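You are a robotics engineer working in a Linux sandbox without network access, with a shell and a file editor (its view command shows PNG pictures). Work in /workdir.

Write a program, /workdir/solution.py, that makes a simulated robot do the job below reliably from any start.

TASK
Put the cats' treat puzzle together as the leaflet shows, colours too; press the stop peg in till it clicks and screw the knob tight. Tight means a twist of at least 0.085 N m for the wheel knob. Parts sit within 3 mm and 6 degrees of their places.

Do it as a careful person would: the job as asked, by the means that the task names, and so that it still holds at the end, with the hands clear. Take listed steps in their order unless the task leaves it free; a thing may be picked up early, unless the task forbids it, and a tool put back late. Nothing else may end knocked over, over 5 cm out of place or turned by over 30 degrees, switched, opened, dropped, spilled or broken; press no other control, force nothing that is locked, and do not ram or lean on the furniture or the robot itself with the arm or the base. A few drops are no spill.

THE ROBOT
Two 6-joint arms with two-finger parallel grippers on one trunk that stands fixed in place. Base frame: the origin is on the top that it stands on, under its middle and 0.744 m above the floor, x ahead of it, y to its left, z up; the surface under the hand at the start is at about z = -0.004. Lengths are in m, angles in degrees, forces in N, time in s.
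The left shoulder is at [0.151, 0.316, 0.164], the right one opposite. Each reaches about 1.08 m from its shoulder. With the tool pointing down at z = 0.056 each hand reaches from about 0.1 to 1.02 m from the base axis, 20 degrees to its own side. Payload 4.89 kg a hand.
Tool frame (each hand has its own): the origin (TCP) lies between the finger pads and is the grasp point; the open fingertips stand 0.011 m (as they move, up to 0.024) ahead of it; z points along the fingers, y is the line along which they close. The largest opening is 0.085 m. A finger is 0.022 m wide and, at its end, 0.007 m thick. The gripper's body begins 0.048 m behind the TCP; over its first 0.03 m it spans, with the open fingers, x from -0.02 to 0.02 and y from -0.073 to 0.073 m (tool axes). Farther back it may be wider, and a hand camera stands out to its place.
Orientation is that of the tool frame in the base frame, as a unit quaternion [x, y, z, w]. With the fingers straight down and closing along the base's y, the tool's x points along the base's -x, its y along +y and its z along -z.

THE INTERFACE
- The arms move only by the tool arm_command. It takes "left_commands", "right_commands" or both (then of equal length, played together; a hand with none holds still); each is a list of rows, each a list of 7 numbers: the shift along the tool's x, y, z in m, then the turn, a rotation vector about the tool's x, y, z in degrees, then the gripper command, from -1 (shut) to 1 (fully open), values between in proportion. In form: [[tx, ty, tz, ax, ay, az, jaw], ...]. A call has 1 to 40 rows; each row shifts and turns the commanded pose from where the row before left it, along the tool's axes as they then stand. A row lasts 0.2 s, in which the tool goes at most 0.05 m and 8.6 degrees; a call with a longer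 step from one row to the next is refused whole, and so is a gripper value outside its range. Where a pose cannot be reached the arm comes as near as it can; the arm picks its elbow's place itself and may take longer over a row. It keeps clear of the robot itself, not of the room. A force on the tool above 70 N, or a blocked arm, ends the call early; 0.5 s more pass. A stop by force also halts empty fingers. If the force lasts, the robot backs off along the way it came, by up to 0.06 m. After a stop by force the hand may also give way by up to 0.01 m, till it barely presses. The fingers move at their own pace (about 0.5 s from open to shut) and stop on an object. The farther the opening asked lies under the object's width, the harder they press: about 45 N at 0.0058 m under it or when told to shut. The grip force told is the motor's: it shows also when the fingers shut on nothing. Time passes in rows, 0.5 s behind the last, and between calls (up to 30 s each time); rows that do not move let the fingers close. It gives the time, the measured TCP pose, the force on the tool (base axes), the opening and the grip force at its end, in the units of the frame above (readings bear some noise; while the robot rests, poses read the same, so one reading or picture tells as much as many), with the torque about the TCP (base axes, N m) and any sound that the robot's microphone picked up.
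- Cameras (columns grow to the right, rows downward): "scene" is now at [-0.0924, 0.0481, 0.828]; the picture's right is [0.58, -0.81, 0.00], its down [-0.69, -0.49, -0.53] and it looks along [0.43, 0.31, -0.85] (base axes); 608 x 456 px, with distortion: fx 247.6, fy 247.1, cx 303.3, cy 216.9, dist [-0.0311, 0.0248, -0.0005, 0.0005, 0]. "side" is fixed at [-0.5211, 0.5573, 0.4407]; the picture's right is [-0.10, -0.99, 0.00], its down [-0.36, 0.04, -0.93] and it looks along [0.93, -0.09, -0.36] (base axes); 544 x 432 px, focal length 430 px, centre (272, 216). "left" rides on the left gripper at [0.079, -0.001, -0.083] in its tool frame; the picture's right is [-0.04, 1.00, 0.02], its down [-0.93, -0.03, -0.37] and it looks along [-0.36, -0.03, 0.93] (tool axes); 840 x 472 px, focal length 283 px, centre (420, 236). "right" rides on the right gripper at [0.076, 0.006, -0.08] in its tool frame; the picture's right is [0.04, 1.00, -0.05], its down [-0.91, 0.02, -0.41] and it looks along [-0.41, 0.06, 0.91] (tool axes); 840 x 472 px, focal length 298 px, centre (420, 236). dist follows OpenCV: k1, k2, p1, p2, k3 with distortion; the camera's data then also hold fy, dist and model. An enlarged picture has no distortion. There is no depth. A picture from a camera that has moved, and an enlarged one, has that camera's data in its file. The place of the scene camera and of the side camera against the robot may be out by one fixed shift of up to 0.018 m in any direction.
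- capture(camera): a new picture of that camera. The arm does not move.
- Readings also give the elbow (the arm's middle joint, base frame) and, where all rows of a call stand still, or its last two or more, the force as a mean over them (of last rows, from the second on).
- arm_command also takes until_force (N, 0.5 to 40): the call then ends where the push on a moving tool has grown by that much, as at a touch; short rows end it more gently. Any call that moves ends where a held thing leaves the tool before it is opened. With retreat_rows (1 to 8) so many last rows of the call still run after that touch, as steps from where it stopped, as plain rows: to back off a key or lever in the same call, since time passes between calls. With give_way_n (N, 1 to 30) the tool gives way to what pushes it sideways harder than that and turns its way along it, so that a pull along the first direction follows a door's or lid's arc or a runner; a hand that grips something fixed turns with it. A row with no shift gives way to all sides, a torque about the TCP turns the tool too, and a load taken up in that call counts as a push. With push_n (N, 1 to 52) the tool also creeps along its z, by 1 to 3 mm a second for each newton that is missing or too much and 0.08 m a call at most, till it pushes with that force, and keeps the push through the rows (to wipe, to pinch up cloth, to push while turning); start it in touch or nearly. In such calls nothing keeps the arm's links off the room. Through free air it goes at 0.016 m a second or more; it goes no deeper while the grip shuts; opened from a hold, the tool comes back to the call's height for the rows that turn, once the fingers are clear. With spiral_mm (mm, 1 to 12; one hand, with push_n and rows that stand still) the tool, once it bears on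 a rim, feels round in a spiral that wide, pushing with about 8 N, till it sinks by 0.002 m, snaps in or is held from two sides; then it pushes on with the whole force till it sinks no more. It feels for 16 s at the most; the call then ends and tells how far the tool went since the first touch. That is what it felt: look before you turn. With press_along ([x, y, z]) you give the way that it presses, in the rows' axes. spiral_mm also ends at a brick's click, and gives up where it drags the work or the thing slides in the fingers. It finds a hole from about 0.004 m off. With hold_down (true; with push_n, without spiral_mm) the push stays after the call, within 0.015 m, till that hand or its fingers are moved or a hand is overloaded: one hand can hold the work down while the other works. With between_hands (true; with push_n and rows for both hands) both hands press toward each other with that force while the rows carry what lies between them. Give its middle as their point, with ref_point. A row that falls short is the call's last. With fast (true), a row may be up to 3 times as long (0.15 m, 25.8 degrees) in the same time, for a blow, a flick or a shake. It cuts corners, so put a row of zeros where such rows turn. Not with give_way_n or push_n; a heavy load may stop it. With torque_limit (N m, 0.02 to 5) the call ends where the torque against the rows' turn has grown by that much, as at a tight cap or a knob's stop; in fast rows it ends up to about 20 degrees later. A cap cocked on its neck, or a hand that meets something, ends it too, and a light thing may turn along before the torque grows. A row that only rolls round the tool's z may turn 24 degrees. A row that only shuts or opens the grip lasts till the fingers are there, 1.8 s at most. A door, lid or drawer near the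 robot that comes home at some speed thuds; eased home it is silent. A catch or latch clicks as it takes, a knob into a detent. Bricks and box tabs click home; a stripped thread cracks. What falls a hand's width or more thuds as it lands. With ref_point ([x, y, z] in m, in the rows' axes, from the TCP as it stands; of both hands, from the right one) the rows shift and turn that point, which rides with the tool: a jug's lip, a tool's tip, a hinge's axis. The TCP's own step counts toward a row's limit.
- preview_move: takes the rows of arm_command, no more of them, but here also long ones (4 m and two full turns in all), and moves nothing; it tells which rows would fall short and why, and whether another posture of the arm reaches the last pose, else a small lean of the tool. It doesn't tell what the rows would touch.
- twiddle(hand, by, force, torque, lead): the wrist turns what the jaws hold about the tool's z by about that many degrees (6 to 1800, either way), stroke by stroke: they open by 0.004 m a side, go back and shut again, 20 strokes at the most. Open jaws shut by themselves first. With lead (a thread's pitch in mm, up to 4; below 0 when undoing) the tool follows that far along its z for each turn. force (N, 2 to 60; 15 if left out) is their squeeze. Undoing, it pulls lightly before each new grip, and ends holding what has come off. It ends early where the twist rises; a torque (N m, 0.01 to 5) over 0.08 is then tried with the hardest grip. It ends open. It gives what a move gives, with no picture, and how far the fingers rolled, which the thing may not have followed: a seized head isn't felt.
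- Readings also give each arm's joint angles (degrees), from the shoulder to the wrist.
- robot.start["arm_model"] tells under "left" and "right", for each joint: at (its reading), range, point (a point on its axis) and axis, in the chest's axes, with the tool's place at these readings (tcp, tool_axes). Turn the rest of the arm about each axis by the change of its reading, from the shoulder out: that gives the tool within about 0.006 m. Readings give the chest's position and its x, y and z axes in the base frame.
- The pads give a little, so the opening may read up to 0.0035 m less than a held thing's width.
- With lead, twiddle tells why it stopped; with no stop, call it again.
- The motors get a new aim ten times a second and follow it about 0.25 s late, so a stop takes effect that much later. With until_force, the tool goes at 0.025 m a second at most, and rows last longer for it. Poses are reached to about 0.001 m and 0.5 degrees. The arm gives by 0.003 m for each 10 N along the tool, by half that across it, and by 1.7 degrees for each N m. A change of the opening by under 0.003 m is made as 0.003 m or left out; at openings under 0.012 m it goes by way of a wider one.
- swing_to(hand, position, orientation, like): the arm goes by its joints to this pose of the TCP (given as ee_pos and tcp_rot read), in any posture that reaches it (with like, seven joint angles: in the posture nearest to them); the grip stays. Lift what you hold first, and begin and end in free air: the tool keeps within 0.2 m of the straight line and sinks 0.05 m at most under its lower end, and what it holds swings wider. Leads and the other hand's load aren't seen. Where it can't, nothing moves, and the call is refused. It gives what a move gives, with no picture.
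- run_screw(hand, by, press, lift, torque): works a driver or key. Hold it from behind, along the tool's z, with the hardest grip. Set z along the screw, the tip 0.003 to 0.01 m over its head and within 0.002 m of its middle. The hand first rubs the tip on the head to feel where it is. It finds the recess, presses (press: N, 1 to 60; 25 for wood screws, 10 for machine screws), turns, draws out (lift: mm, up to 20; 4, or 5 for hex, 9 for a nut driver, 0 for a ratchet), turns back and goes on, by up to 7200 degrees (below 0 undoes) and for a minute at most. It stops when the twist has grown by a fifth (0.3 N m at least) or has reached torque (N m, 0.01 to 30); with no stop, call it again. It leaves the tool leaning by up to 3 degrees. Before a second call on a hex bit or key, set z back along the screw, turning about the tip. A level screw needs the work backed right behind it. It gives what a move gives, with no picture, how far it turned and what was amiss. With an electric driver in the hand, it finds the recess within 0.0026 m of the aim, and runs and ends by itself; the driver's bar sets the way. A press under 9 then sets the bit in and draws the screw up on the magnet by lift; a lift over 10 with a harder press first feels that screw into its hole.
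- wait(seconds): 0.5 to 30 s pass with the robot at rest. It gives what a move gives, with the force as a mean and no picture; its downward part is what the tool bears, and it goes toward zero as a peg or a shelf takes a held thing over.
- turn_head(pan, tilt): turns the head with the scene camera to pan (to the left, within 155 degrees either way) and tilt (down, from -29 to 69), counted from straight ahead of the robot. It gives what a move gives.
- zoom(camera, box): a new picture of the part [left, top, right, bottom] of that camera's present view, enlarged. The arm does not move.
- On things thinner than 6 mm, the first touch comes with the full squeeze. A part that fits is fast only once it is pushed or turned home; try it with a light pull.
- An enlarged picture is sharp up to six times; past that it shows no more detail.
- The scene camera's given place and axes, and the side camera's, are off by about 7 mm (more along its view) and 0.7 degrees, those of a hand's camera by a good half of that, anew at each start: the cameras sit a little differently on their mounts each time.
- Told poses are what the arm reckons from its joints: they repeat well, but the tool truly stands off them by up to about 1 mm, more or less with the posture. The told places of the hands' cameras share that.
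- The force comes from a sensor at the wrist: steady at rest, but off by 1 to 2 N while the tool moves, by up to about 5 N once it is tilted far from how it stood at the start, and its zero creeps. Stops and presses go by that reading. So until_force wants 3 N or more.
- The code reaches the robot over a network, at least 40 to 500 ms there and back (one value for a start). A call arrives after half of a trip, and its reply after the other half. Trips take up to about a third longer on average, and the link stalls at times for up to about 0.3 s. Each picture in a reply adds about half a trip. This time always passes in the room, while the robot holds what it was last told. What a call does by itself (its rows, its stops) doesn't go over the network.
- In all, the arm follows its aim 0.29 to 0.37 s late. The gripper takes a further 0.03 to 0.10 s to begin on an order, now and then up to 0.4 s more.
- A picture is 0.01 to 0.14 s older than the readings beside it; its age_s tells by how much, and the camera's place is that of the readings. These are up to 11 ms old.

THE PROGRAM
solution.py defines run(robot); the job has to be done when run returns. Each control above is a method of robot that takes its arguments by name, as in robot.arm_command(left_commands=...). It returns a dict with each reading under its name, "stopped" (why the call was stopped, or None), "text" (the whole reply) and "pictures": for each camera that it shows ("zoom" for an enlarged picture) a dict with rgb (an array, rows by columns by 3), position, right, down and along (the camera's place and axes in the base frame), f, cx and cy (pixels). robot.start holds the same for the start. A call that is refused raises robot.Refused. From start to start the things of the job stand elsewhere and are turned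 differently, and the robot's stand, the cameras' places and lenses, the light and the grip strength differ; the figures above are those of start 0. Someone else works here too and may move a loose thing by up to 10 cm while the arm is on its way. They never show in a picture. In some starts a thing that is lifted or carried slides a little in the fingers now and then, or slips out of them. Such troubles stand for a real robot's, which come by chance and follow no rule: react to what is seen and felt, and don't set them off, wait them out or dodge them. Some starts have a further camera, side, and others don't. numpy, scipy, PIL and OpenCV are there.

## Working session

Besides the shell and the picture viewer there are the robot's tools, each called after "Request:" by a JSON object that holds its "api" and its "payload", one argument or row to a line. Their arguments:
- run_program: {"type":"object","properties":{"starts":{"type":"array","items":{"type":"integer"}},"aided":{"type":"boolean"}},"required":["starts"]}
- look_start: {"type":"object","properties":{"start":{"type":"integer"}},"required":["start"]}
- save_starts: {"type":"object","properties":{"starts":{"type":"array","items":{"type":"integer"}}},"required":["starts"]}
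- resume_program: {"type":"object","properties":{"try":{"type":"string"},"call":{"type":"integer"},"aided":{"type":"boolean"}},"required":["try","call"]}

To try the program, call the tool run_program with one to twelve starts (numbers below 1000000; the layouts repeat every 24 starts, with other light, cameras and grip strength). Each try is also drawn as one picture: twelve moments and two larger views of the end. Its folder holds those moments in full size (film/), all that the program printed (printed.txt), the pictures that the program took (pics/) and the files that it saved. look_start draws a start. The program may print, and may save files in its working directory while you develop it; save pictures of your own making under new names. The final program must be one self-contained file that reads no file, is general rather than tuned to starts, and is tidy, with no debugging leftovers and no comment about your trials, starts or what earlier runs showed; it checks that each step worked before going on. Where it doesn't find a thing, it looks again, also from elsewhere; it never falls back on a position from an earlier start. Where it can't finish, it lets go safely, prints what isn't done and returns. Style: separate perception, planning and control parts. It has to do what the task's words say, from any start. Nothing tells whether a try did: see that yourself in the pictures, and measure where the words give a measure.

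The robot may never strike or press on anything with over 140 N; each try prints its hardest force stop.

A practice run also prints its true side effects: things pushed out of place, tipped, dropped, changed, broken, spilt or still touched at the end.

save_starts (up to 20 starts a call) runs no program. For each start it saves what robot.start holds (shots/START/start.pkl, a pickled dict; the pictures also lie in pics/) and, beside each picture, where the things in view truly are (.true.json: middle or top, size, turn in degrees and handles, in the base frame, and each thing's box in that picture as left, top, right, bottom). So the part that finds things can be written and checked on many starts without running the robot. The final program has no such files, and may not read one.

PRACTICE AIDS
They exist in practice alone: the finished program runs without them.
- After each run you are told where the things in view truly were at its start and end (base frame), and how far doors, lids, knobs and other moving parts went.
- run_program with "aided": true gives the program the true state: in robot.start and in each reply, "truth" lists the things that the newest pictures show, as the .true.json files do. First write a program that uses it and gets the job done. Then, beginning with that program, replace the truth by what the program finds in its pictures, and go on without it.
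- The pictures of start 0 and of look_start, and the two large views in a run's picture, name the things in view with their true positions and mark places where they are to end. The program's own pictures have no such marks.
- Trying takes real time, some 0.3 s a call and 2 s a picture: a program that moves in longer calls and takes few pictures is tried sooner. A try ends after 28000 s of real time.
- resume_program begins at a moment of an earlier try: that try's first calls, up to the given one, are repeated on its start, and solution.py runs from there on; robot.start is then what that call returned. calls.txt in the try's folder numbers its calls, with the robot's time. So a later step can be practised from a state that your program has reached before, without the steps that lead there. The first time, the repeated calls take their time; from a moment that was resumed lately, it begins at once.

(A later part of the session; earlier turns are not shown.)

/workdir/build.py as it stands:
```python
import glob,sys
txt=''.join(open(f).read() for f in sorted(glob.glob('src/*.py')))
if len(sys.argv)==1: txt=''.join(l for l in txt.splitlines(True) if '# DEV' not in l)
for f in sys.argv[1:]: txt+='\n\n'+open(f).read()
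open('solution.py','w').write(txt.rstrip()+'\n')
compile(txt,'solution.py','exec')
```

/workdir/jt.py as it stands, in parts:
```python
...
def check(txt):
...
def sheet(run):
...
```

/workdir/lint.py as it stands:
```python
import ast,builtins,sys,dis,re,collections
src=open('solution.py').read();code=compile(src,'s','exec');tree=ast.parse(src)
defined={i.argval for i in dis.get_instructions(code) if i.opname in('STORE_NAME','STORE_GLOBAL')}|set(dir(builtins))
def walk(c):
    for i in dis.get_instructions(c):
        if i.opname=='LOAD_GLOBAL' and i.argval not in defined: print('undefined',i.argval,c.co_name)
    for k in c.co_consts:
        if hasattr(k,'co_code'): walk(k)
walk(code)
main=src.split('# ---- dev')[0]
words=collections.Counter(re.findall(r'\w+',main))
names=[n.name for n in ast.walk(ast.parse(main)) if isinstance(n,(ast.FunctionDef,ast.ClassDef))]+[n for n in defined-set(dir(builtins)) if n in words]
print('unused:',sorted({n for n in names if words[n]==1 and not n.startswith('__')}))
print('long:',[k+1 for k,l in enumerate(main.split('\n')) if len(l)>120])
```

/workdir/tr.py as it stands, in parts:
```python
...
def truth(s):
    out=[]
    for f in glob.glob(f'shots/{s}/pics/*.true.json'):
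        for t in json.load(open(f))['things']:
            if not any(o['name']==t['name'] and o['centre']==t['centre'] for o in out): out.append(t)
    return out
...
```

```bash
cd /workdir && python3 build.py && python3 lint.py && md5sum solution.py && wc -l solution.py && diff solution.py /tmp/final_a.py; python3 judge.py 049 2>&1 | tail -40
```

```text
unused: ['run']
long: []
403b1492967683b8a5e557bae192722c  solution.py
2455 solution.py
1687,1693c1687,1691
<     def twist(self, opening, degrees, torque):
<         """Shuts the jaws on a thing and rolls it slowly until it resists with about a torque; tells whether it did."""
<         unloaded = self.torque
<         self.set_jaws(opening)
<         poses = [self.tool @ upright(0 * Z, angle) for angle in np.linspace(0, degrees, 41)[1:]]
<         stopped = self.command(poses, torque_limit=max(0.05, float(torque + unloaded - self.torque)))["stopped"] or ""
<         return "torque grew" in stopped or self.torque - unloaded > 0.75 * torque
---
>     def twist(self, degrees, torque):
>         """Rolls the tool slowly until it meets about a torque; tells whether it met one."""
>         before, poses = self.torque, [self.tool @ upright(0 * Z, angle) for angle in np.linspace(0, degrees, 41)[1:]]
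>         stopped = self.command(poses, torque_limit=torque)["stopped"] or ""
>         return "torque grew" in stopped or self.torque - before > 0.85 * torque
2299c2297,2298
<         tight = arm.twist(width - 0.008, TWIST, KNOB_TORQUE)
---
>         arm.set_jaws(width - 0.008)
>         tight = arm.twist(TWIST, KNOB_TORQUE)
start105 slider 0.6 z+0.0 2° | peg 0.2 z+0.8 | cup 0.8 z-0.2 | dome 1.4 z-0.7 | wheel 0.3 z-0.0 0° | knob 0.3 z+0.5 byr/rby
start106 slider 1.3 z+0.4 3° | peg 0.6 z+0.9 | cup 0.8 z+0.9 | dome 1.2 z-0.1 | wheel 0.6 z+0.2 0° | knob 0.6 z+0.0 rby/yrb
start107 slider 1.1 z-0.4 3° | peg 0.4 z+0.6 | cup 0.9 z+0.6 | dome 1.5 z-0.1 | wheel 0.6 z+0.3 0° | knob 0.4 z+0.3 byr/rby
start108 slider 1.5 z-0.6 0° | peg 0.1 z-0.1 | cup 0.4 z-0.1 | dome 1.2 z-1.0 | wheel 0.6 z+0.2 0° | knob 0.4 z+0.1 byr/rby
start109 slider 1.2 z-0.2 1° | peg 0.3 z-0.1 | cup 0.7 z-0.1 | dome 1.8 z-0.3 | wheel 0.8 z+0.4 0° | knob 0.6 z+0.7 rby/yrb
start59 slider 0.7 z-0.4 1° | peg 0.7 z+0.6 | cup 0.4 z+0.6 | dome 0.4 z-0.0 | wheel 0.6 z+0.3 0° | knob 0.4 z+0.3 byr/rby
start79 slider 1.0 z+0.1 2° | peg 0.4 z+0.8 | cup 0.7 z-0.2 | dome 0.7 z-0.5 | wheel 0.3 z+0.0 0° | knob 0.3 z-0.3 byr/rby
start96 slider 1.3 z-0.3 1° | peg 0.3 z+0.6 | cup 0.9 z-0.4 | dome 1.4 z-0.9 | wheel 0.8 z-0.7 1° | knob 0.3 z-0.5 byr/rby
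```

```bash
cd /workdir && cat jt.py; grep -n -i -E "truth|pickle|open\(|imwrite|debug|probe|start [0-9]" solution.py | head -20
```

```text
from judge import *
NAMES=['puzzle board','a slider','treat cup','a dome','b slider','treat cup','b dome','c slider','treat cup','c dome','treat wheel','stop peg','wheel knob']
COL=dict(r='red',y='yellow',b='blue')
def check(txt):
    for line in txt.strip().split('\n'):
        s,cols,rest=line.split(' ',2);T=[]
        for n,x in zip(NAMES,rest.split(';')):
            v=[float(k) for k in x.split()]
            if n[1]==' ': n=COL[cols['abc'.index(n[0])]]+n[1:]
            T.append(dict(name=n,centre=np.array(v[:3])*MM,yaw=v[3] if len(v)>3 else 0))
        b=[t for t in truth(int(s)%24) if t['name']=='puzzle board'][0]
        print(s,judge(T,max(b['size'])/300))
def sheet(run):
    ims=[]
    for d in sorted(glob.glob('runs/'+run+'*'),key=lambda d:int(d.split('start')[1])):
        F=sorted(glob.glob(d+'/pics/*.png'),key=lambda f:int(os.path.basename(f).split('_')[0]))
        if not F: continue
        a=[f for f in F if 'zoom' in f][0];b=[f for f in F if 'left' in f][-1]
        A=cv2.imread(a);B=cv2.imread(b)
        hsv=cv2.cvtColor(B,cv2.COLOR_BGR2HSV)
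        A=cv2.resize(A[:,130:710],(258,210),interpolation=cv2.INTER_AREA);B=cv2.resize(B[:,130:710],(258,210),interpolation=cv2.INTER_AREA)
        im=np.hstack([A,B]);cv2.putText(im,d.split('start')[1],(2,16),0,0.6,(255,0,255),2);ims.append(im)
    if os.path.exists('pics/m.png'): os.remove('pics/m.png')
    mont(ims,3)
```

Request:
{"api": "run_program", "payload": {
  "starts": [110,111,112,113,114,115,116,117,118,119,120,121]
}}

```text
start 110: the program ran to its end; ended at 852 s after 500 calls; force stops 0; side effects: none; picture: runs/050_start110/film.png
truly, at the start (base frame, m): puzzle board middle [0.408, 0.345, 0.018], turned -129.0 degrees; blue slider middle [0.157, 0.04, 0.008], turned 134.0 degrees; treat cup middle [0.372, 0.51, 0.006], turned -155.0 degrees; blue dome middle [0.692, 0.653, 0.009], turned -164.0 degrees; yellow slider middle [0.118, 0.117, 0.008], turned -157.0 degrees; treat cup middle [0.605, 0.471, 0.006], turned -113.0 degrees; yellow dome middle [0.228, 0.122, 0.009], turned -153.0 degrees; red slider middle [0.493, 0.585, 0.008], turned -145.0 degrees; treat cup middle [0.485, 0.68, 0.006], turned -170.0 degrees; red dome middle [0.622, 0.573, 0.009], turned -169.0 degrees; treat wheel middle [0.279, 0.061, 0.001], turned -137.0 degrees; stop peg middle [0.184, 0.368, 0.006], turned -135.0 degrees; wheel knob middle [0.075, 0.05, 0.0], turned -165.0 degrees; puzzle leaflet middle [0.657, 0.257, 0.119], turned -133.0 degrees
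truly, at the end (base frame, m): puzzle board middle [0.406, 0.345, 0.018], turned -130.0 degrees; blue slider middle [0.429, 0.447, 0.034], turned -127.0 degrees; treat cup middle [0.468, 0.35, 0.02], turned -150.0 degrees; blue dome middle [0.468, 0.351, 0.045], turned 170.0 degrees; yellow slider middle [0.397, 0.409, 0.034], turned -130.0 degrees; treat cup middle [0.424, 0.298, 0.02], turned -109.0 degrees; yellow dome middle [0.424, 0.298, 0.045], turned -103.0 degrees; red slider middle [0.366, 0.372, 0.034], turned -130.0 degrees; treat cup middle [0.511, 0.402, 0.02], turned 167.0 degrees; red dome middle [0.511, 0.402, 0.045], turned -179.0 degrees; treat wheel middle [0.377, 0.241, 0.026], turned -130.0 degrees; stop peg middle [0.331, 0.33, 0.02], turned -30.0 degrees; wheel knob middle [0.376, 0.241, 0.044], turned -139.0 degrees
red slider: the red slider is not where it was
The puzzle is together.

start 111: the program ran to its end; ended at 902 s after 473 calls; force stops 0; side effects: none; picture: runs/050_start111/film.png
truly, at the start (base frame, m): puzzle board middle [0.4, 0.386, 0.026], turned -130.0 degrees; red slider middle [0.535, 0.533, 0.016], turned -73.0 degrees; treat cup middle [0.091, 0.29, 0.014], turned -122.0 degrees; red dome middle [0.484, 0.585, 0.017], turned -137.0 degrees; yellow slider middle [0.419, 0.635, 0.016], turned -166.0 degrees; treat cup middle [0.133, 0.04, 0.014], turned -100.0 degrees; yellow dome middle [0.629, 0.485, 0.017], turned -113.0 degrees; blue slider middle [0.237, 0.252, 0.016], turned -108.0 degrees; treat cup middle [0.481, 0.744, 0.014], turned -94.0 degrees; blue dome middle [0.548, 0.721, 0.017], turned -145.0 degrees; treat wheel middle [0.32, 0.17, 0.008], turned -130.0 degrees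; stop peg middle [0.164, 0.135, 0.014], turned -165.0 degrees; wheel knob middle [0.029, 0.106, 0.008], turned -148.0 degrees; puzzle leaflet middle [0.656, 0.202, 0.124], turned -121.0 degrees
truly, at the end (base frame, m): puzzle board middle [0.397, 0.386, 0.026], turned -132.0 degrees; red slider middle [0.423, 0.492, 0.042], turned -132.0 degrees; treat cup middle [0.461, 0.391, 0.028], turned 16.0 degrees; red dome middle [0.46, 0.391, 0.054], turned -165.0 degrees; yellow slider middle [0.389, 0.454, 0.042], turned -134.0 degrees; treat cup middle [0.415, 0.338, 0.028], turned 37.0 degrees; yellow dome middle [0.414, 0.338, 0.054], turned -110.0 degrees; blue slider middle [0.355, 0.416, 0.042], turned -132.0 degrees; treat cup middle [0.507, 0.444, 0.028], turned -125.0 degrees; blue dome middle [0.507, 0.443, 0.054], turned -172.0 degrees; treat wheel middle [0.363, 0.28, 0.034], turned -132.0 degrees; stop peg middle [0.318, 0.373, 0.028], turned -76.0 degrees; wheel knob middle [0.363, 0.28, 0.053], turned -95.0 degrees
red slider: the red slider is not where it was
The puzzle is together.

start 112: the program ran to its end; ended at 779 s after 465 calls; force stops 0; side effects: none; picture: runs/050_start112/film.png
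truly, at the start (base frame, m): puzzle board middle [0.312, 0.315, 0.025], turned -128.0 degrees; blue slider middle [0.136, -0.065, 0.015], turned 29.0 degrees; treat cup middle [0.29, 0.535, 0.013], turned -146.0 degrees; blue dome middle [0.45, 0.729, 0.016], turned -92.0 degrees; yellow slider middle [0.168, 0.147, 0.015], turned 64.0 degrees; treat cup middle [0.475, 0.42, 0.013], turned -163.0 degrees; yellow dome middle [0.082, 0.274, 0.016], turned -127.0 degrees; red slider middle [0.54, 0.546, 0.015], turned -113.0 degrees; treat cup middle [0.406, 0.627, 0.013], turned -119.0 degrees; red dome middle [0.545, 0.377, 0.016], turned -145.0 degrees; treat wheel middle [0.222, 0.056, 0.007], turned -93.0 degrees; stop peg middle [0.074, 0.121, 0.013], turned -135.0 degrees; wheel knob middle [0.001, 0.109, 0.007], turned -83.0 degrees; puzzle leaflet middle [0.497, 0.088, 0.126], turned -121.0 degrees
truly, at the end (base frame, m): puzzle board middle [0.31, 0.316, 0.025], turned -130.0 degrees; blue slider middle [0.331, 0.417, 0.04], turned 50.0 degrees; treat cup middle [0.414, 0.374, 0.027], turned 173.0 degrees; blue dome middle [0.371, 0.322, 0.051], turned -143.0 degrees; yellow slider middle [0.3, 0.38, 0.04], turned 50.0 degrees; treat cup middle [0.328, 0.27, 0.027], turned 173.0 degrees; yellow dome middle [0.328, 0.27, 0.051], turned -61.0 degrees; red slider middle [0.268, 0.342, 0.04], turned -129.0 degrees; treat cup middle [0.371, 0.322, 0.027], turned -160.0 degrees; red dome middle [0.415, 0.374, 0.051], turned -170.0 degrees; treat wheel middle [0.28, 0.212, 0.033], turned -129.0 degrees; stop peg middle [0.234, 0.301, 0.027], turned -178.0 degrees; wheel knob middle [0.28, 0.212, 0.05], turned -164.0 degrees; puzzle leaflet middle [0.497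, 0.088, 0.126], turned -121.0 degrees
The puzzle is together.

start 113: the program ran to its end; ended at 963 s after 637 calls; force stops 0; side effects: none; picture: runs/050_start113/film.png
truly, at the start (base frame, m): puzzle board middle [0.388, 0.351, 0.024], turned -126.0 degrees; blue slider middle [0.208, 0.212, 0.014], turned -131.0 degrees; treat cup middle [0.143, 0.15, 0.012], turned -111.0 degrees; blue dome middle [0.575, 0.489, 0.014], turned -144.0 degrees; yellow slider middle [0.329, 0.541, 0.014], turned -153.0 degrees; treat cup middle [0.405, 0.62, 0.012], turned -137.0 degrees; yellow dome middle [0.501, 0.577, 0.014], turned -144.0 degrees; red slider middle [0.147, 0.286, 0.014], turned -106.0 degrees; treat cup middle [0.415, 0.779, 0.012], turned -122.0 degrees; red dome middle [0.541, 0.698, 0.014], turned -141.0 degrees; treat wheel middle [0.277, 0.147, 0.005], turned -140.0 degrees; stop peg middle [0.19, 0.056, 0.012], turned -136.0 degrees; wheel knob middle [0.048, 0.164, 0.005], turned -148.0 degrees; puzzle leaflet middle [0.634, 0.229, 0.129], turned -117.0 degrees
truly, at the end (base frame, m): puzzle board middle [0.384, 0.352, 0.024], turned -127.0 degrees; blue slider middle [0.404, 0.465, 0.041], turned -126.0 degrees; treat cup middle [0.406, 0.302, 0.026], turned -59.0 degrees; blue dome middle [0.451, 0.36, 0.054], turned -122.0 degrees; yellow slider middle [0.371, 0.423, 0.041], turned -127.0 degrees; treat cup middle [0.496, 0.42, 0.026], turned -160.0 degrees; yellow dome middle [0.405, 0.302, 0.054], turned -167.0 degrees; red slider middle [0.338, 0.379, 0.041], turned -129.0 degrees; treat cup middle [0.451, 0.36, 0.026], turned -175.0 degrees; red dome middle [0.496, 0.419, 0.054], turned -165.0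 degrees; treat wheel middle [0.356, 0.237, 0.033], turned -127.0 degrees; stop peg middle [0.302, 0.332, 0.027], turned 25.0 degrees; wheel knob middle [0.356, 0.237, 0.052], turned -179.0 degrees; puzzle leaflet middle [0.634, 0.229, 0.129], turned -117.0 degrees
black stop peg: the black stop peg is not where it was
black stop peg: no black stop peg is to be seen
black stop peg: the black stop peg has moved
The puzzle is together.

start 114: the simulator could not run this start; take another

start 115: the program ran to its end; ended at 796 s after 481 calls; force stops 0; side effects: none; picture: runs/050_start115/film.png
truly, at the start (base frame, m): puzzle board middle [0.299, 0.201, 0.021], turned -97.0 degrees; blue slider middle [0.271, 0.593, 0.012], turned 39.0 degrees; treat cup middle [0.331, 0.415, 0.01], turned -131.0 degrees; blue dome middle [0.474, 0.464, 0.012], turned -99.0 degrees; yellow slider middle [0.194, 0.506, 0.012], turned -6.0 degrees; treat cup middle [0.218, -0.117, 0.01], turned -100.0 degrees; yellow dome middle [0.282, 0.499, 0.012], turned -55.0 degrees; red slider middle [0.171, -0.035, 0.012], turned -96.0 degrees; treat cup middle [0.257, -0.049, 0.01], turned -99.0 degrees; red dome middle [0.339, 0.683, 0.012], turned -90.0 degrees; treat wheel middle [0.34, -0.062, 0.004], turned -54.0 degrees; stop peg middle [0.311, -0.183, 0.01], turned -149.0 degrees; wheel knob middle [0.112, -0.099, 0.004], turned -117.0 degrees; puzzle leaflet middle [0.606, 0.083, 0.128], turned -88.0 degrees
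truly, at the end (base frame, m): puzzle board middle [0.302, 0.204, 0.021], turned -100.0 degrees; blue slider middle [0.272, 0.3, 0.036], turned -102.0 degrees; treat cup middle [0.351, 0.238, 0.023], turned -172.0 degrees; blue dome middle [0.351, 0.238, 0.047], turned -128.0 degrees; yellow slider middle [0.263, 0.253, 0.036], turned -99.0 degrees; treat cup middle [0.34, 0.173, 0.023], turned -61.0 degrees; yellow dome middle [0.34, 0.174, 0.047], turned -110.0 degrees; red slider middle [0.255, 0.207, 0.036], turned 81.0 degrees; treat cup middle [0.364, 0.303, 0.023], turned -35.0 degrees; red dome middle [0.364, 0.303, 0.047], turned -145.0 degrees; treat wheel middle [0.327, 0.102, 0.029], turned -100.0 degrees; stop peg middle [0.245, 0.155, 0.023], turned 164.0 degrees; wheel knob middle [0.326, 0.101, 0.046], turned -162.0 degrees
The puzzle is together.

start 116: the program ran to its end; ended at 810 s after 473 calls; force stops 0; side effects: none; picture: runs/050_start116/film.png
truly, at the start (base frame, m): puzzle board middle [0.27, 0.299, 0.017], turned -134.0 degrees; red slider middle [0.446, 0.422, 0.008], turned 136.0 degrees; treat cup middle [0.177, 0.093, 0.006], turned -81.0 degrees; red dome middle [0.421, 0.491, 0.008], turned -134.0 degrees; yellow slider middle [0.239, 0.578, 0.008], turned 108.0 degrees; treat cup middle [0.09, -0.025, 0.006], turned -134.0 degrees; yellow dome middle [0.041, 0.084, 0.008], turned -161.0 degrees; blue slider middle [0.522, 0.623, 0.008], turned 129.0 degrees; treat cup middle [0.35, 0.533, 0.006], turned -83.0 degrees; blue dome middle [0.392, 0.645, 0.008], turned -127.0 degrees; treat wheel middle [0.293, 0.028, 0.0], turned -124.0 degrees; stop peg middle [0.151, -0.071, 0.006], turned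 -152.0 degrees; wheel knob middle [0.088, -0.164, 0.0], turned -114.0 degrees; puzzle leaflet middle [0.606, 0.147, 0.135], turned -119.0 degrees
truly, at the end (base frame, m): puzzle board middle [0.269, 0.301, 0.017], turned -135.0 degrees; red slider middle [0.297, 0.396, 0.032], turned 45.0 degrees; treat cup middle [0.374, 0.347, 0.019], turned -52.0 degrees; red dome middle [0.328, 0.301, 0.043], turned -164.0 degrees; yellow slider middle [0.264, 0.362, 0.032], turned 43.0 degrees; treat cup middle [0.282, 0.255, 0.019], turned -118.0 degrees; yellow dome middle [0.282, 0.254, 0.043], turned -102.0 degrees; blue slider middle [0.231, 0.329, 0.032], turned 45.0 degrees; treat cup middle [0.328, 0.301, 0.019], turned -128.0 degrees; blue dome middle [0.374, 0.347, 0.043], turned -173.0 degrees; treat wheel middle [0.231, 0.204, 0.024], turned -135.0 degrees; stop peg middle [0.195, 0.293, 0.019], turned -98.0 degrees; wheel knob middle [0.231, 0.205, 0.041], turned -72.0 degrees; puzzle leaflet middle [0.606, 0.147, 0.135], turned -119.0 degrees
The puzzle is together.

start 117: the program ran to its end; ended at 750 s after 476 calls; force stops 0; side effects: none; picture: runs/050_start117/film.png
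truly, at the start (base frame, m): puzzle board middle [0.293, 0.145, 0.017], turned -98.0 degrees; red slider middle [0.361, 0.491, 0.008], turned -85.0 degrees; treat cup middle [0.148, 0.188, 0.006], turned -109.0 degrees; red dome middle [0.114, -0.181, 0.009], turned -99.0 degrees; yellow slider middle [0.17, -0.226, 0.008], turned -97.0 degrees; treat cup middle [0.337, 0.324, 0.006], turned -111.0 degrees; yellow dome middle [0.412, 0.355, 0.009], turned -125.0 degrees; blue slider middle [0.183, -0.093, 0.008], turned -105.0 degrees; treat cup middle [0.181, 0.425, 0.006], turned -62.0 degrees; blue dome middle [0.385, 0.583, 0.009], turned -112.0 degrees; treat wheel middle [0.292, -0.136, 0.0], turned -106.0 degrees; stop peg middle [0.235, -0.259, 0.006], turned -124.0 degrees; wheel knob middle [0.255, -0.398, 0.0], turned -71.0 degrees; puzzle leaflet middle [0.576, 0.076, 0.116], turned -81.0 degrees
truly, at the end (base frame, m): puzzle board middle [0.292, 0.146, 0.017], turned -98.0 degrees; red slider middle [0.258, 0.242, 0.033], turned -96.0 degrees; treat cup middle [0.351, 0.248, 0.02], turned -62.0 degrees; red dome middle [0.341, 0.181, 0.044], turned -61.0 degrees; yellow slider middle [0.252, 0.195, 0.033], turned -97.0 degrees; treat cup middle [0.331, 0.116, 0.02], turned -179.0 degrees; yellow dome middle [0.331, 0.116, 0.044], turned 136.0 degrees; blue slider middle [0.244, 0.147, 0.033], turned -98.0 degrees; treat cup middle [0.341, 0.182, 0.02], turned 169.0 degrees; blue dome middle [0.351, 0.248, 0.044], turned -166.0 degrees; treat wheel middle [0.322, 0.043, 0.025], turned -98.0 degrees; stop peg middle [0.237, 0.094, 0.021], turned -154.0 degrees; wheel knob middle [0.321, 0.044, 0.043], turned -13.0 degrees
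The puzzle is together.

start 118: the program ran to its end; ended at 715 s after 479 calls; force stops 0; side effects: none; picture: runs/050_start118/film.png
truly, at the start (base frame, m): puzzle board middle [0.384, 0.227, 0.025], turned -146.0 degrees; blue slider middle [0.156, 0.308, 0.015], turned -136.0 degrees; treat cup middle [0.377, 0.588, 0.014], turned -164.0 degrees; blue dome middle [0.494, 0.422, 0.016], turned -149.0 degrees; yellow slider middle [0.434, 0.481, 0.015], turned 174.0 degrees; treat cup middle [0.023, 0.176, 0.014], turned -150.0 degrees; yellow dome middle [0.489, 0.565, 0.016], turned -143.0 degrees; red slider middle [0.098, 0.268, 0.015], turned -86.0 degrees; treat cup middle [0.543, 0.493, 0.014], turned -156.0 degrees; red dome middle [0.613, 0.663, 0.016], turned -128.0 degrees; treat wheel middle [0.217, 0.045, 0.008], turned -174.0 degrees; stop peg middle [0.112, 0.021, 0.014], turned -116.0 degrees; wheel knob middle [0.082, 0.114, 0.008], turned -116.0 degrees; puzzle leaflet middle [0.622, 0.122, 0.136], turned -149.0 degrees
truly, at the end (base frame, m): puzzle board middle [0.381, 0.227, 0.025], turned -147.0 degrees; blue slider middle [0.43, 0.314, 0.04], turned -150.0 degrees; treat cup middle [0.494, 0.25, 0.027], turned 123.0 degrees; blue dome middle [0.439, 0.215, 0.05], turned -176.0 degrees; yellow slider middle [0.391, 0.289, 0.04], turned -149.0 degrees; treat cup middle [0.385, 0.18, 0.027], turned -103.0 degrees; yellow dome middle [0.385, 0.179, 0.05], turned 163.0 degrees; red slider middle [0.351, 0.263, 0.04], turned 31.0 degrees; treat cup middle [0.439, 0.215, 0.027], turned 135.0 degrees; red dome middle [0.494, 0.249, 0.05], turned -170.0 degrees; treat wheel middle [0.325, 0.141, 0.032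], turned -148.0 degrees; stop peg middle [0.308, 0.235, 0.027], turned -77.0 degrees; wheel knob middle [0.324, 0.141, 0.049], turned -64.0 degrees
The puzzle is together.

start 119: the program ran to its end; ended at 926 s after 499 calls; force stops 0; side effects: none; picture: runs/050_start119/film.png
truly, at the start (base frame, m): puzzle board middle [0.38, 0.338, 0.024], turned -147.0 degrees; yellow slider middle [0.166, 0.215, 0.014], turned 52.0 degrees; treat cup middle [0.506, 0.49, 0.013], turned -133.0 degrees; yellow dome middle [0.562, 0.551, 0.015], turned -173.0 degrees; blue slider middle [0.045, 0.107, 0.014], turned 33.0 degrees; treat cup middle [0.437, 0.636, 0.013], turned -107.0 degrees; blue dome middle [0.106, 0.305, 0.015], turned -167.0 degrees; red slider middle [0.287, 0.544, 0.014], turned -26.0 degrees; treat cup middle [0.522, 0.702, 0.013], turned -136.0 degrees; red dome middle [0.165, 0.018, 0.015], turned -145.0 degrees; treat wheel middle [0.225, 0.074, 0.007], turned -116.0 degrees; stop peg middle [0.6, 0.751, 0.013], turned -130.0 degrees; wheel knob middle [0.078, -0.044, 0.007], turned -125.0 degrees; puzzle leaflet middle [0.578, 0.142, 0.125], turned -121.0 degrees
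truly, at the end (base frame, m): puzzle board middle [0.378, 0.339, 0.024], turned -148.0 degrees; yellow slider middle [0.428, 0.425, 0.039], turned 31.0 degrees; treat cup middle [0.38, 0.291, 0.026], turned -161.0 degrees; yellow dome middle [0.436, 0.326, 0.049], turned 158.0 degrees; blue slider middle [0.387, 0.4, 0.039], turned 32.0 degrees; treat cup middle [0.436, 0.326, 0.026], turned -150.0 degrees; blue dome middle [0.38, 0.291, 0.049], turned 166.0 degrees; red slider middle [0.348, 0.375, 0.039], turned -148.0 degrees; treat cup middle [0.49, 0.36, 0.026], turned -179.0 degrees; red dome middle [0.49, 0.36, 0.049], turned 8.0 degrees; treat wheel middle [0.32, 0.253, 0.031], turned -148.0 degrees; stop peg middle [0.305, 0.347, 0.026], turned -139.0 degrees; wheel knob middle [0.32, 0.253, 0.048], turned -12.0 degrees; puzzle leaflet middle [0.578, 0.142, 0.125], turned -121.0 degrees
The puzzle is together.

start 120: the program ran to its end; ended at 1152 s after 561 calls; force stops 0; side effects: none; picture: runs/050_start120/film.png
truly, at the start (base frame, m): puzzle board middle [0.391, 0.407, 0.024], turned -124.0 degrees; blue slider middle [0.18, 0.08, 0.014], turned -177.0 degrees; treat cup middle [0.265, 0.048, 0.011], turned -135.0 degrees; blue dome middle [0.41, 0.684, 0.014], turned -142.0 degrees; yellow slider middle [0.087, 0.276, 0.014], turned -127.0 degrees; treat cup middle [0.668, 0.463, 0.011], turned -104.0 degrees; yellow dome middle [0.698, 0.601, 0.014], turned -134.0 degrees; red slider middle [0.209, 0.256, 0.014], turned -126.0 degrees; treat cup middle [0.453, 0.752, 0.011], turned -126.0 degrees; red dome middle [0.69, 0.765, 0.014], turned -118.0 degrees; treat wheel middle [0.306, 0.181, 0.005], turned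 -123.0 degrees; stop peg middle [0.516, 0.568, 0.011], turned -106.0 degrees; wheel knob middle [0.044, 0.181, 0.005], turned 173.0 degrees; puzzle leaflet middle [0.56, 0.138, 0.123], turned -141.0 degrees
truly, at the end (base frame, m): puzzle board middle [0.388, 0.406, 0.024], turned -125.0 degrees; blue slider middle [0.402, 0.518, 0.041], turned -122.0 degrees; treat cup middle [0.412, 0.357, 0.026], turned -130.0 degrees; blue dome middle [0.453, 0.418, 0.053], turned -180.0 degrees; yellow slider middle [0.371, 0.472, 0.041], turned -123.0 degrees; treat cup middle [0.453, 0.418, 0.026], turned -78.0 degrees; yellow dome middle [0.412, 0.358, 0.053], turned -157.0 degrees; red slider middle [0.34, 0.429, 0.041], turned -124.0 degrees; treat cup middle [0.495, 0.478, 0.026], turned -161.0 degrees; red dome middle [0.495, 0.478, 0.053], turned -142.0 degrees; treat wheel middle [0.366, 0.292, 0.032], turned -125.0 degrees; stop peg middle [0.308, 0.383, 0.026], turned -87.0 degrees; wheel knob middle [0.366, 0.292, 0.051], turned 137.0 degrees; puzzle leaflet middle [0.56, 0.138, 0.123], turned -141.0 degrees
black knob: no black knob is to be seen
The puzzle is together.

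start 121: the program ran to its end; ended at 822 s after 492 calls; force stops 0; side effects: none; picture: runs/050_start121/film.png
truly, at the start (base frame, m): puzzle board middle [0.35, 0.335, 0.022], turned -142.0 degrees; yellow slider middle [0.474, 0.588, 0.012], turned 66.0 degrees; treat cup middle [0.505, 0.525, 0.01], turned -83.0 degrees; yellow dome middle [0.674, 0.575, 0.012], turned -134.0 degrees; blue slider middle [0.313, 0.51, 0.012], turned 104.0 degrees; treat cup middle [0.04, 0.132, 0.01], turned -141.0 degrees; blue dome middle [0.01, 0.211, 0.012], turned -129.0 degrees; red slider middle [0.154, 0.16, 0.012], turned 68.0 degrees; treat cup middle [0.537, 0.664, 0.01], turned -101.0 degrees; red dome middle [0.591, 0.435, 0.012], turned -140.0 degrees; treat wheel middle [0.221, 0.09, 0.004], turned -147.0 degrees; stop peg middle [0.096, 0.19, 0.01], turned -154.0 degrees; wheel knob middle [0.079, 0.027, 0.003], turned -124.0 degrees; puzzle leaflet middle [0.58, 0.18, 0.127], turned -132.0 degrees
truly, at the end (base frame, m): puzzle board middle [0.347, 0.336, 0.022], turned -143.0 degrees; yellow slider middle [0.392, 0.433, 0.038], turned 38.0 degrees; treat cup middle [0.411, 0.327, 0.024], turned -106.0 degrees; yellow dome middle [0.411, 0.327, 0.049], turned -157.0 degrees; blue slider middle [0.352, 0.403, 0.038], turned 37.0 degrees; treat cup middle [0.355, 0.285, 0.024], turned -73.0 degrees; blue dome middle [0.354, 0.285, 0.049], turned -47.0 degrees; red slider middle [0.312, 0.372, 0.038], turned 37.0 degrees; treat cup middle [0.466, 0.369, 0.024], turned -139.0 degrees; red dome middle [0.465, 0.369, 0.049], turned -88.0 degrees; treat wheel middle [0.293, 0.238, 0.03], turned -143.0 degrees; stop peg middle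 [0.268, 0.339, 0.024], turned -46.0 degrees; wheel knob middle [0.293, 0.239, 0.048], turned 48.0 degrees; puzzle leaflet middle [0.58, 0.18, 0.127], turned -132.0 degrees
The puzzle is together.
```

```bash
cd /workdir && python3 - <<'E'
from jt import *
check('''110 byr 406 345 18 -130;429 447 34 -127;468 350 20;468 351 45;397 409 34 -130;424 298 20;424 298 45;366 372 34 -130;511 402 20;511 402 45;377 241 26 -130;331 330 20;376 241 44
111 ryb 397 386 26 -132;423 492 42 -132;461 391 28;460 391 54;389 454 42 -134;415 338 28;414 338 54;355 416 42 -132;507 444 28;507 443 54;363 280 34 -132;318 373 28;363 280 53
112 byr 310 316 25 -130;331 417 40 50;414 374 27;371 322 51;300 380 40 50;328 270 27;328 270 51;268 342 40 -129;371 322 27;415 374 51;280 212 33 -129;234 301 27;280 212 50
113 byr 384 352 24 -127;404 465 41 -126;406 302 26;451 360 54;371 423 41 -127;496 420 26;405 302 54;338 379 41 -129;451 360 26;496 419 54;356 237 33 -127;302 332 27;356 237 52
115 byr 302 204 21 -100;272 300 36 -102;351 238 23;351 238 47;263 253 36 -99;340 173 23;340 174 47;255 207 36 81;364 303 23;364 303 47;327 102 29 -100;245 155 23;326 101 46
116 ryb 269 301 17 -135;297 396 32 45;374 347 19;328 301 43;264 362 32 43;282 255 19;282 254 43;231 329 32 45;328 301 19;374 347 43;231 204 24 -135;195 293 19;231 205 41
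117 ryb 292 146 17 -98;258 242 33 -96;351 248 20;341 181 44;252 195 33 -97;331 116 20;331 116 44;244 147 33 -98;341 182 20;351 248 44;322 43 25 -98;237 94 21;321 44 43
118 byr 381 227 25 -147;430 314 40 -150;494 250 27;439 215 50;391 289 40 -149;385 180 27;385 179 50;351 263 40 31;439 215 27;494 249 50;325 141 32 -148;308 235 27;324 141 49
119 ybr 378 339 24 -148;428 425 39 31;380 291 26;436 326 49;387 400 39 32;436 326 26;380 291 49;348 375 39 -148;490 360 26;490 360 49;320 253 31 -148;305 347 26;320 253 48
120 byr 388 406 24 -125;402 518 41 -122;412 357 26;453 418 53;371 472 41 -123;453 418 26;412 358 53;340 429 41 -124;495 478 26;495 478 53;366 292 32 -125;308 383 26;366 292 51
121 ybr 347 336 22 -143;392 433 38 38;411 327 24;411 327 49;352 403 38 37;355 285 24;354 285 49;312 372 38 37;466 369 24;465 369 49;293 238 30 -143;268 339 24;293 239 48''')
sheet('050')
E
for s in 110 111 113 120; do echo == $s; cat runs/050_start$s/printed.txt; done; md5sum solution.py runs/050_start110/solution.py
```

```text
110 slider 1.3 z+0.0 3° | peg 0.6 z-0.2 | cup 0.4 z-0.2 | dome 0.9 z-0.6 | wheel 1.0 z-0.0 0° | knob 0.1 z+0.5 byr/rby
111 slider 1.6 z-0.5 3° | peg 0.3 z-0.3 | cup 0.6 z-0.3 | dome 0.7 z-0.5 | wheel 0.6 z-0.3 1° | knob 0.6 z+0.7 ryb/bry
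112 slider 0.5 z-0.9 1° | peg 0.3 z-0.2 | cup 0.3 z-0.2 | dome 0.9 z-1.5 | wheel 0.5 z+0.0 1° | knob 0.5 z-0.4 byr/rby
113 slider 1.7 z-0.5 2° | peg 0.3 z+0.6 | cup 0.8 z-0.4 | dome 1.0 z-0.3 | wheel 0.2 z+0.2 0° | knob 0.2 z+0.1 byr/rby
115 slider 0.6 z-0.5 2° | peg 0.1 z-0.1 | cup 0.6 z-0.1 | dome 1.2 z-0.8 | wheel 0.9 z+0.2 1° | knob 0.6 z+0.2 byr/rby
116 slider 1.2 z-0.2 2° | peg 0.5 z-0.1 | cup 0.3 z-0.1 | dome 1.2 z-0.4 | wheel 0.9 z-0.6 0° | knob 0.4 z-0.3 ryb/bry
117 slider 1.0 z+0.3 2° | peg 0.4 z+1.9 !!! | cup 0.4 z+0.9 | dome 1.1 z-0.1 | wheel 1.3 z+0.1 0° | knob 0.6 z+1.0 ryb/bry
118 slider 0.8 z-0.2 3° | peg 0.2 z-0.1 | cup 0.6 z-0.1 | dome 1.0 z-1.4 | wheel 0.5 z-0.6 1° | knob 0.5 z-0.3 byr/rby
119 slider 0.8 z-0.2 1° | peg 0.5 z-0.1 | cup 0.7 z-0.1 | dome 0.7 z-1.4 | wheel 0.1 z-0.6 0° | knob 0.1 z-0.3 ybr/ryb
120 slider 1.8 z-0.2 3° | peg 0.4 z-0.4 | cup 0.8 z-0.4 | dome 0.4 z-0.8 | wheel 0.6 z-0.6 0° | knob 0.6 z-0.5 byr/rby
121 slider 6.5 z-1.3 1° !!! | peg 5.5 z-0.4 !!! | cup 6.2 z-0.4 !!! | dome 7.1 z-2.9 !!! | wheel 4.7 z-0.7 0° !!! | knob 5.3 z-1.6 !!! ybr/ryb
== 110
red slider: the red slider is not where it was
The puzzle is together.
== 111
red slider: the red slider is not where it was
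The puzzle is together.
== 113
black stop peg: the black stop peg is not where it was
black stop peg: no black stop peg is to be seen
black stop peg: the black stop peg has moved
The puzzle is together.
== 120
black knob: no black knob is to be seen
The puzzle is together.
403b1492967683b8a5e557bae192722c  solution.py
403b1492967683b8a5e557bae192722c  runs/050_start110/solution.py
```

View /workdir/pics/m.png

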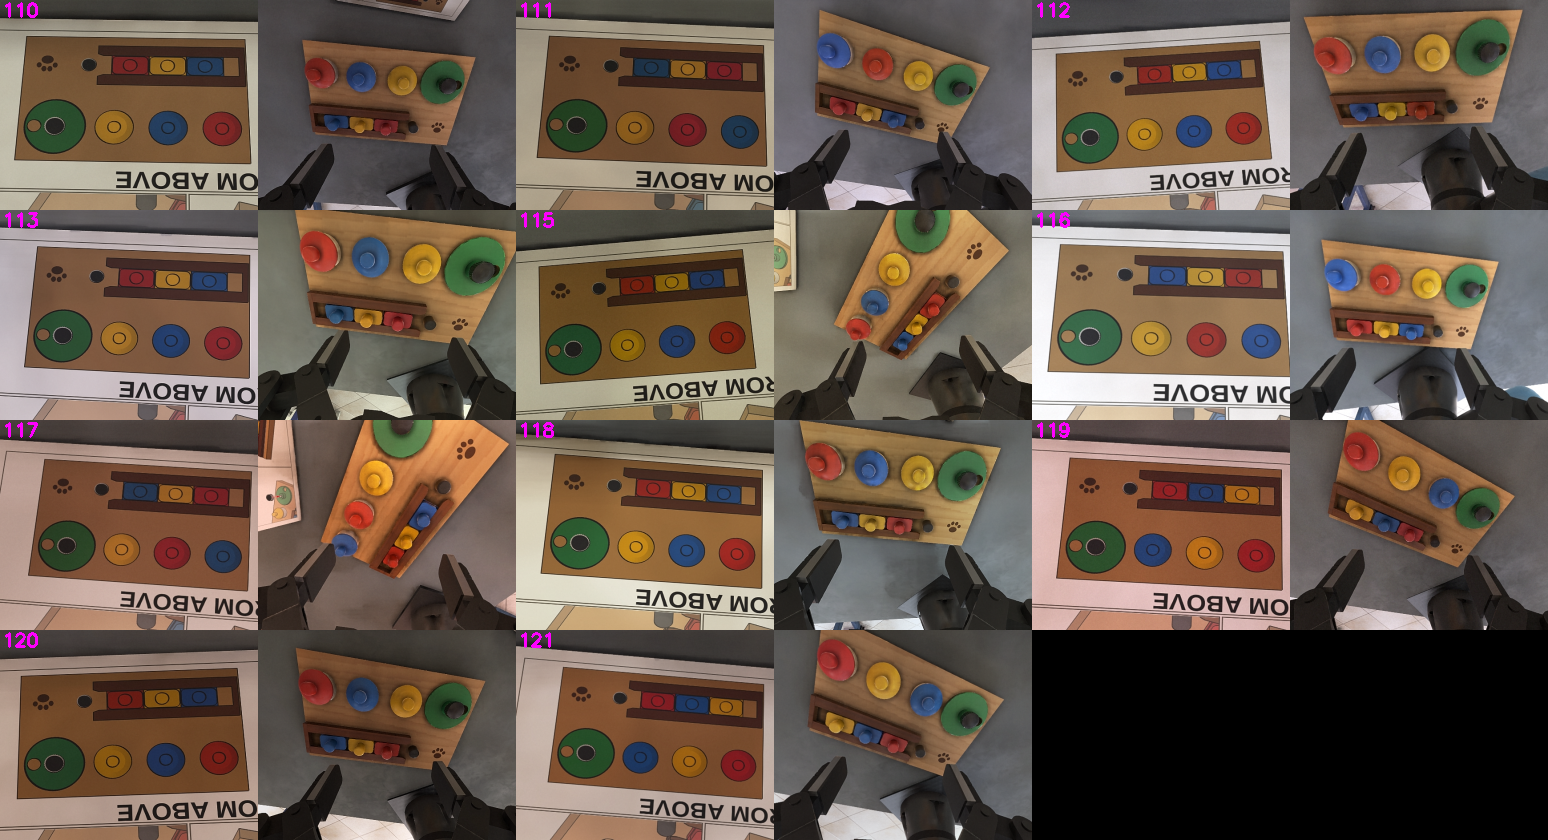

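Request:
{"api": "save_starts", "payload": {
  "starts": [117,121]
}}

```text
shots/117: start.pkl, pics/000_scene.true.json, pics/000_right.true.json, pics/000_left.true.json, pics/000_side.true.json
shots/121: start.pkl, pics/000_scene.true.json, pics/000_right.true.json, pics/000_left.true.json, pics/000_side.true.json
```

```bash
cd /workdir && cat judge.py; ls runs/050_start117; grep -n -i -E "click" runs/050_start117/calls.txt runs/050_start121/calls.txt | head; head -5 runs/050_start117/calls.txt
```

```text
"""judge.py RUN : offsets of all parts from their seats, from the truth of an aided run's last wide picture"""
from dev import *
import sys
def judge(T,scale,colours=None):
    g=lambda n:[t for t in T if t['name'].endswith(n)]
    b=g('board')[0];F=upright([*b['centre'][:2],0],b['yaw'])
    loc=lambda t:apply(inverse(F),t['centre'])[:2]/MM
    s=scale/MM
    fixed=[(t,min(WELLS,key=lambda w:np.linalg.norm(loc(t)-np.multiply(w,s)))) for t in g('cup')]+[(t,STUD) for t in g('knob')]+[(t,PEG_HOLE) for t in g('peg')]+[(b,(0,0))]
    F0=F
    def res(x): return np.concatenate([apply(inverse(F0@upright([x[0]*MM,x[1]*MM,0],x[2])),t['centre'])[:2]/MM-np.multiply(w,s) for t,w in fixed])
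    x=least_squares(res,np.zeros(3),loss='cauchy').x;F=F0@upright([x[0]*MM,x[1]*MM,0],x[2])
    out=[];order=[]
    top=b['centre'][2]-0.75*scale
    for n,places,h,per in (('slider',SLIDER_STOPS,17.2,180),('peg',[PEG_HOLE],3,0),('cup',WELLS,3,0),('dome',WELLS,29.2,0),('wheel',[STUD],9,360),('knob',[STUD],27,0)):
        P=sorted(g(n),key=lambda t:loc(t)[0])
        if len(P)!=len(places): out.append(n+' MISSING');continue
        d=[np.linalg.norm(loc(t)-np.multiply(w,s)) for t,w in zip(P,places)]
        z=[(t['centre'][2]-top)/MM-h*s for t in P]
        y=[abs(wrap(t['yaw']-yaw_of(F),per)) if per else 0 for t in P]
        tl=[t.get('tilt',0) or 0 for t in P]
        bad=max(d)>2.2 or max(np.abs(z))>1.6 or max(y)>4.5 or max(tl)>3
        out.append('%s %.1f z%+.1f%s%s'%(n,max(d),max(z,key=abs),' %.0f°'%max(y) if per else '',' !!!' if bad else ''))
        if n in('slider','dome'): order.append([t['name'].split()[0] for t in P])
    return ' | '.join(out)+' '+'/'.join(''.join(c[0] for c in o) for o in order)+('' if colours is None or tuple(order)==tuple(colours) else ' COLOURS!!!')
if __name__=='__main__':
    for d in sorted(glob.glob('runs/'+sys.argv[1]+'*')):
        L=pickle.load(open(d+'/looks.pkl','rb'))
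        l=max(L[-14:],key=lambda l:(len(l['truth'] or []),l['n']))
        m=re.search(r'read_leaflet +(\(.*\))',open(d+'/log.txt').read())
        print(d[9:],judge(l['truth'],l['scene']['scale'],m and eval(m.group(1))))
calls.txt
film
film.png
pics
printed.txt
solution.py
1 0.1 s capture
2 0.3 s capture
3 0.6 s preview_move
4 2.4 s arm_command
5 2.6 s preview_move
```

```bash
cd /workdir && python3 - <<'E'
import jt
from jt import *
for s in (117,121):
    for k in (s,s%24):
        print(k,[(t['size'],t['centre']) for t in truth(k) if t['name']=='puzzle board'])
import judge as J
orig=truth
jt.truth=lambda k: orig({117%24:117,121%24:121}[k])
check('''117 ryb 292 146 17 -98;258 242 33 -96;351 248 20;341 181 44;252 195 33 -97;331 116 20;331 116 44;244 147 33 -98;341 182 20;351 248 44;322 43 25 -98;237 94 21;321 44 43
121 ybr 347 336 22 -143;392 433 38 38;411 327 24;411 327 49;352 403 38 37;355 285 24;354 285 49;312 372 38 37;466 369 24;465 369 49;293 238 30 -143;268 339 24;293 239 48''')
E
grep -n "def push_to_click" -A 60 solution.py | head -150
```

```text
117 [([0.286, 0.181, 0.051], [0.293, 0.145, 0.017])]
21 [([0.286, 0.181, 0.051], [0.293, 0.145, 0.017])]
121 [([0.315, 0.199, 0.056], [0.458, 0.379, 0.023])]
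1 [([0.315, 0.199, 0.056], [0.458, 0.379, 0.023])]
117 slider 1.0 z+0.3 2° | peg 0.4 z+1.9 !!! | cup 0.4 z+0.9 | dome 1.1 z-0.1 | wheel 1.3 z+0.1 0° | knob 0.6 z+1.0 ryb/bry
121 slider 6.5 z-1.3 1° !!! | peg 5.5 z-0.4 !!! | cup 6.2 z-0.4 !!! | dome 7.1 z-2.9 !!! | wheel 4.7 z-0.7 0° !!! | knob 5.3 z-1.6 !!! ybr/ryb
2179:    def push_to_click(self, home):
2180-        """Pushes down harder and harder until there is a click, or the tool has slid nearly to home without one."""
2181-        arm = self.arm
2182-        for push in PEG_PUSHES:
2183-            arm.command([arm.tool] * 8, push_n=push, press_along=(-arm.tool[2, :3]).tolist())
2184-            if self.clicked or arm.tool[2, 3] < home[2, 3] + 0.0005:
2185-                break
2186-        arm.ease()
2187-
2188-    def line_up(self, step):
2189-        """Brings the held part to just over its mouth, measuring both it and the board on the way down."""
2190-        arm, scene = self.arm, self.scene
2191-        self.aims.append(self.tool_for(step.landing(scene)))
2192-        for _ in range(3):
2193-            for height in (LINE_UP_HEIGHT, step.mouth + HOVER):
2194-                landing = step.landing(scene)
2195-                goal = shifted(self.tool_for(landing), Z * (height * scene.scale + (scene.board - landing)[2, 3]))
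2196-                self.rig.travel(arm, goal, self.held())
2197-                if not self.observer.track_board(arm, self.held()):
2198-                    break
2199-                if not self.check_hold():
2200-                    raise Setback(f"the {step.name} slid in the fingers")
2201-            else:
2202-                return
2203-        raise Setback("the board does not stay put")
2204-
2205-    def insert(self, step):
2206-        """Carries the held part to the board and sets it into its place."""
2207-        arm, scene = self.arm, self.scene
2208-        self.line_up(step)
2209-        depth = (scene.on_board(step.place, step.mouth) - step.landing(scene))[2, 3]
2210-        goal, self.clicks_before = self.tool_for(step.landing(scene)), self.rig.link.clicks
2211-        arm.settle(shifted(goal, Z * (depth + 0.003)))
2212-        short = self.lower(goal, np.arange(4, {PEG: 25, KNOB: 9, SLIDER: 9}.get(step.shape, 17), 4).tolist())
2213-        if short > {SLIDER: 0.005, PEG: 0.003, KNOB: 0.003}.get(step.shape, 0.002):
2214-            raise Setback(f"the {step.name} does not go in")
2215-        self.held()
2216-        if step.shape is PEG:
2217-            self.push_to_click(self.tool_for(step.seat(scene)))
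2218-        self.hold = None
2219-        step.note(scene, step.landing(scene))
2220-        if step.shape is KNOB:
2221-            self.turn_knob(step.part, 360, KNOB_SQUEEZES[0])
2222-        self.let_go()
2223-
2224-    def come_to(self, part, way, grips, play):
2225-        """Brings a hand to its stand-off from a part that is to go some way on the board, and measures the board."""
2226-        scene, on_board = self.scene, inverse(self.scene.board) @ np.array(way)
2227-        for _ in range(3):
2228-            grip = self.approach(part, scene.board @ on_board,
2229-                                 lambda space: grips(space, scene.scale, scene.board @ on_board), play)
2230-            if grip is None:
2231-                raise Setback(f"the {part.name} cannot be reached")
2232-            if self.observer.track_board(self.arm):
2233-                return grip
2234-        raise Setback("the board does not stay put")
2235-
2236-    def slide_home(self, step):
2237-        """Pushes a slider along the track with the jaws loosely round its knob."""
2238-        scene, part = self.scene, step.part
2239-        part.frame = part.frame @ upright(0 * Z, 180 * (gap(part.frame, scene.board)[1] > 90))
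```

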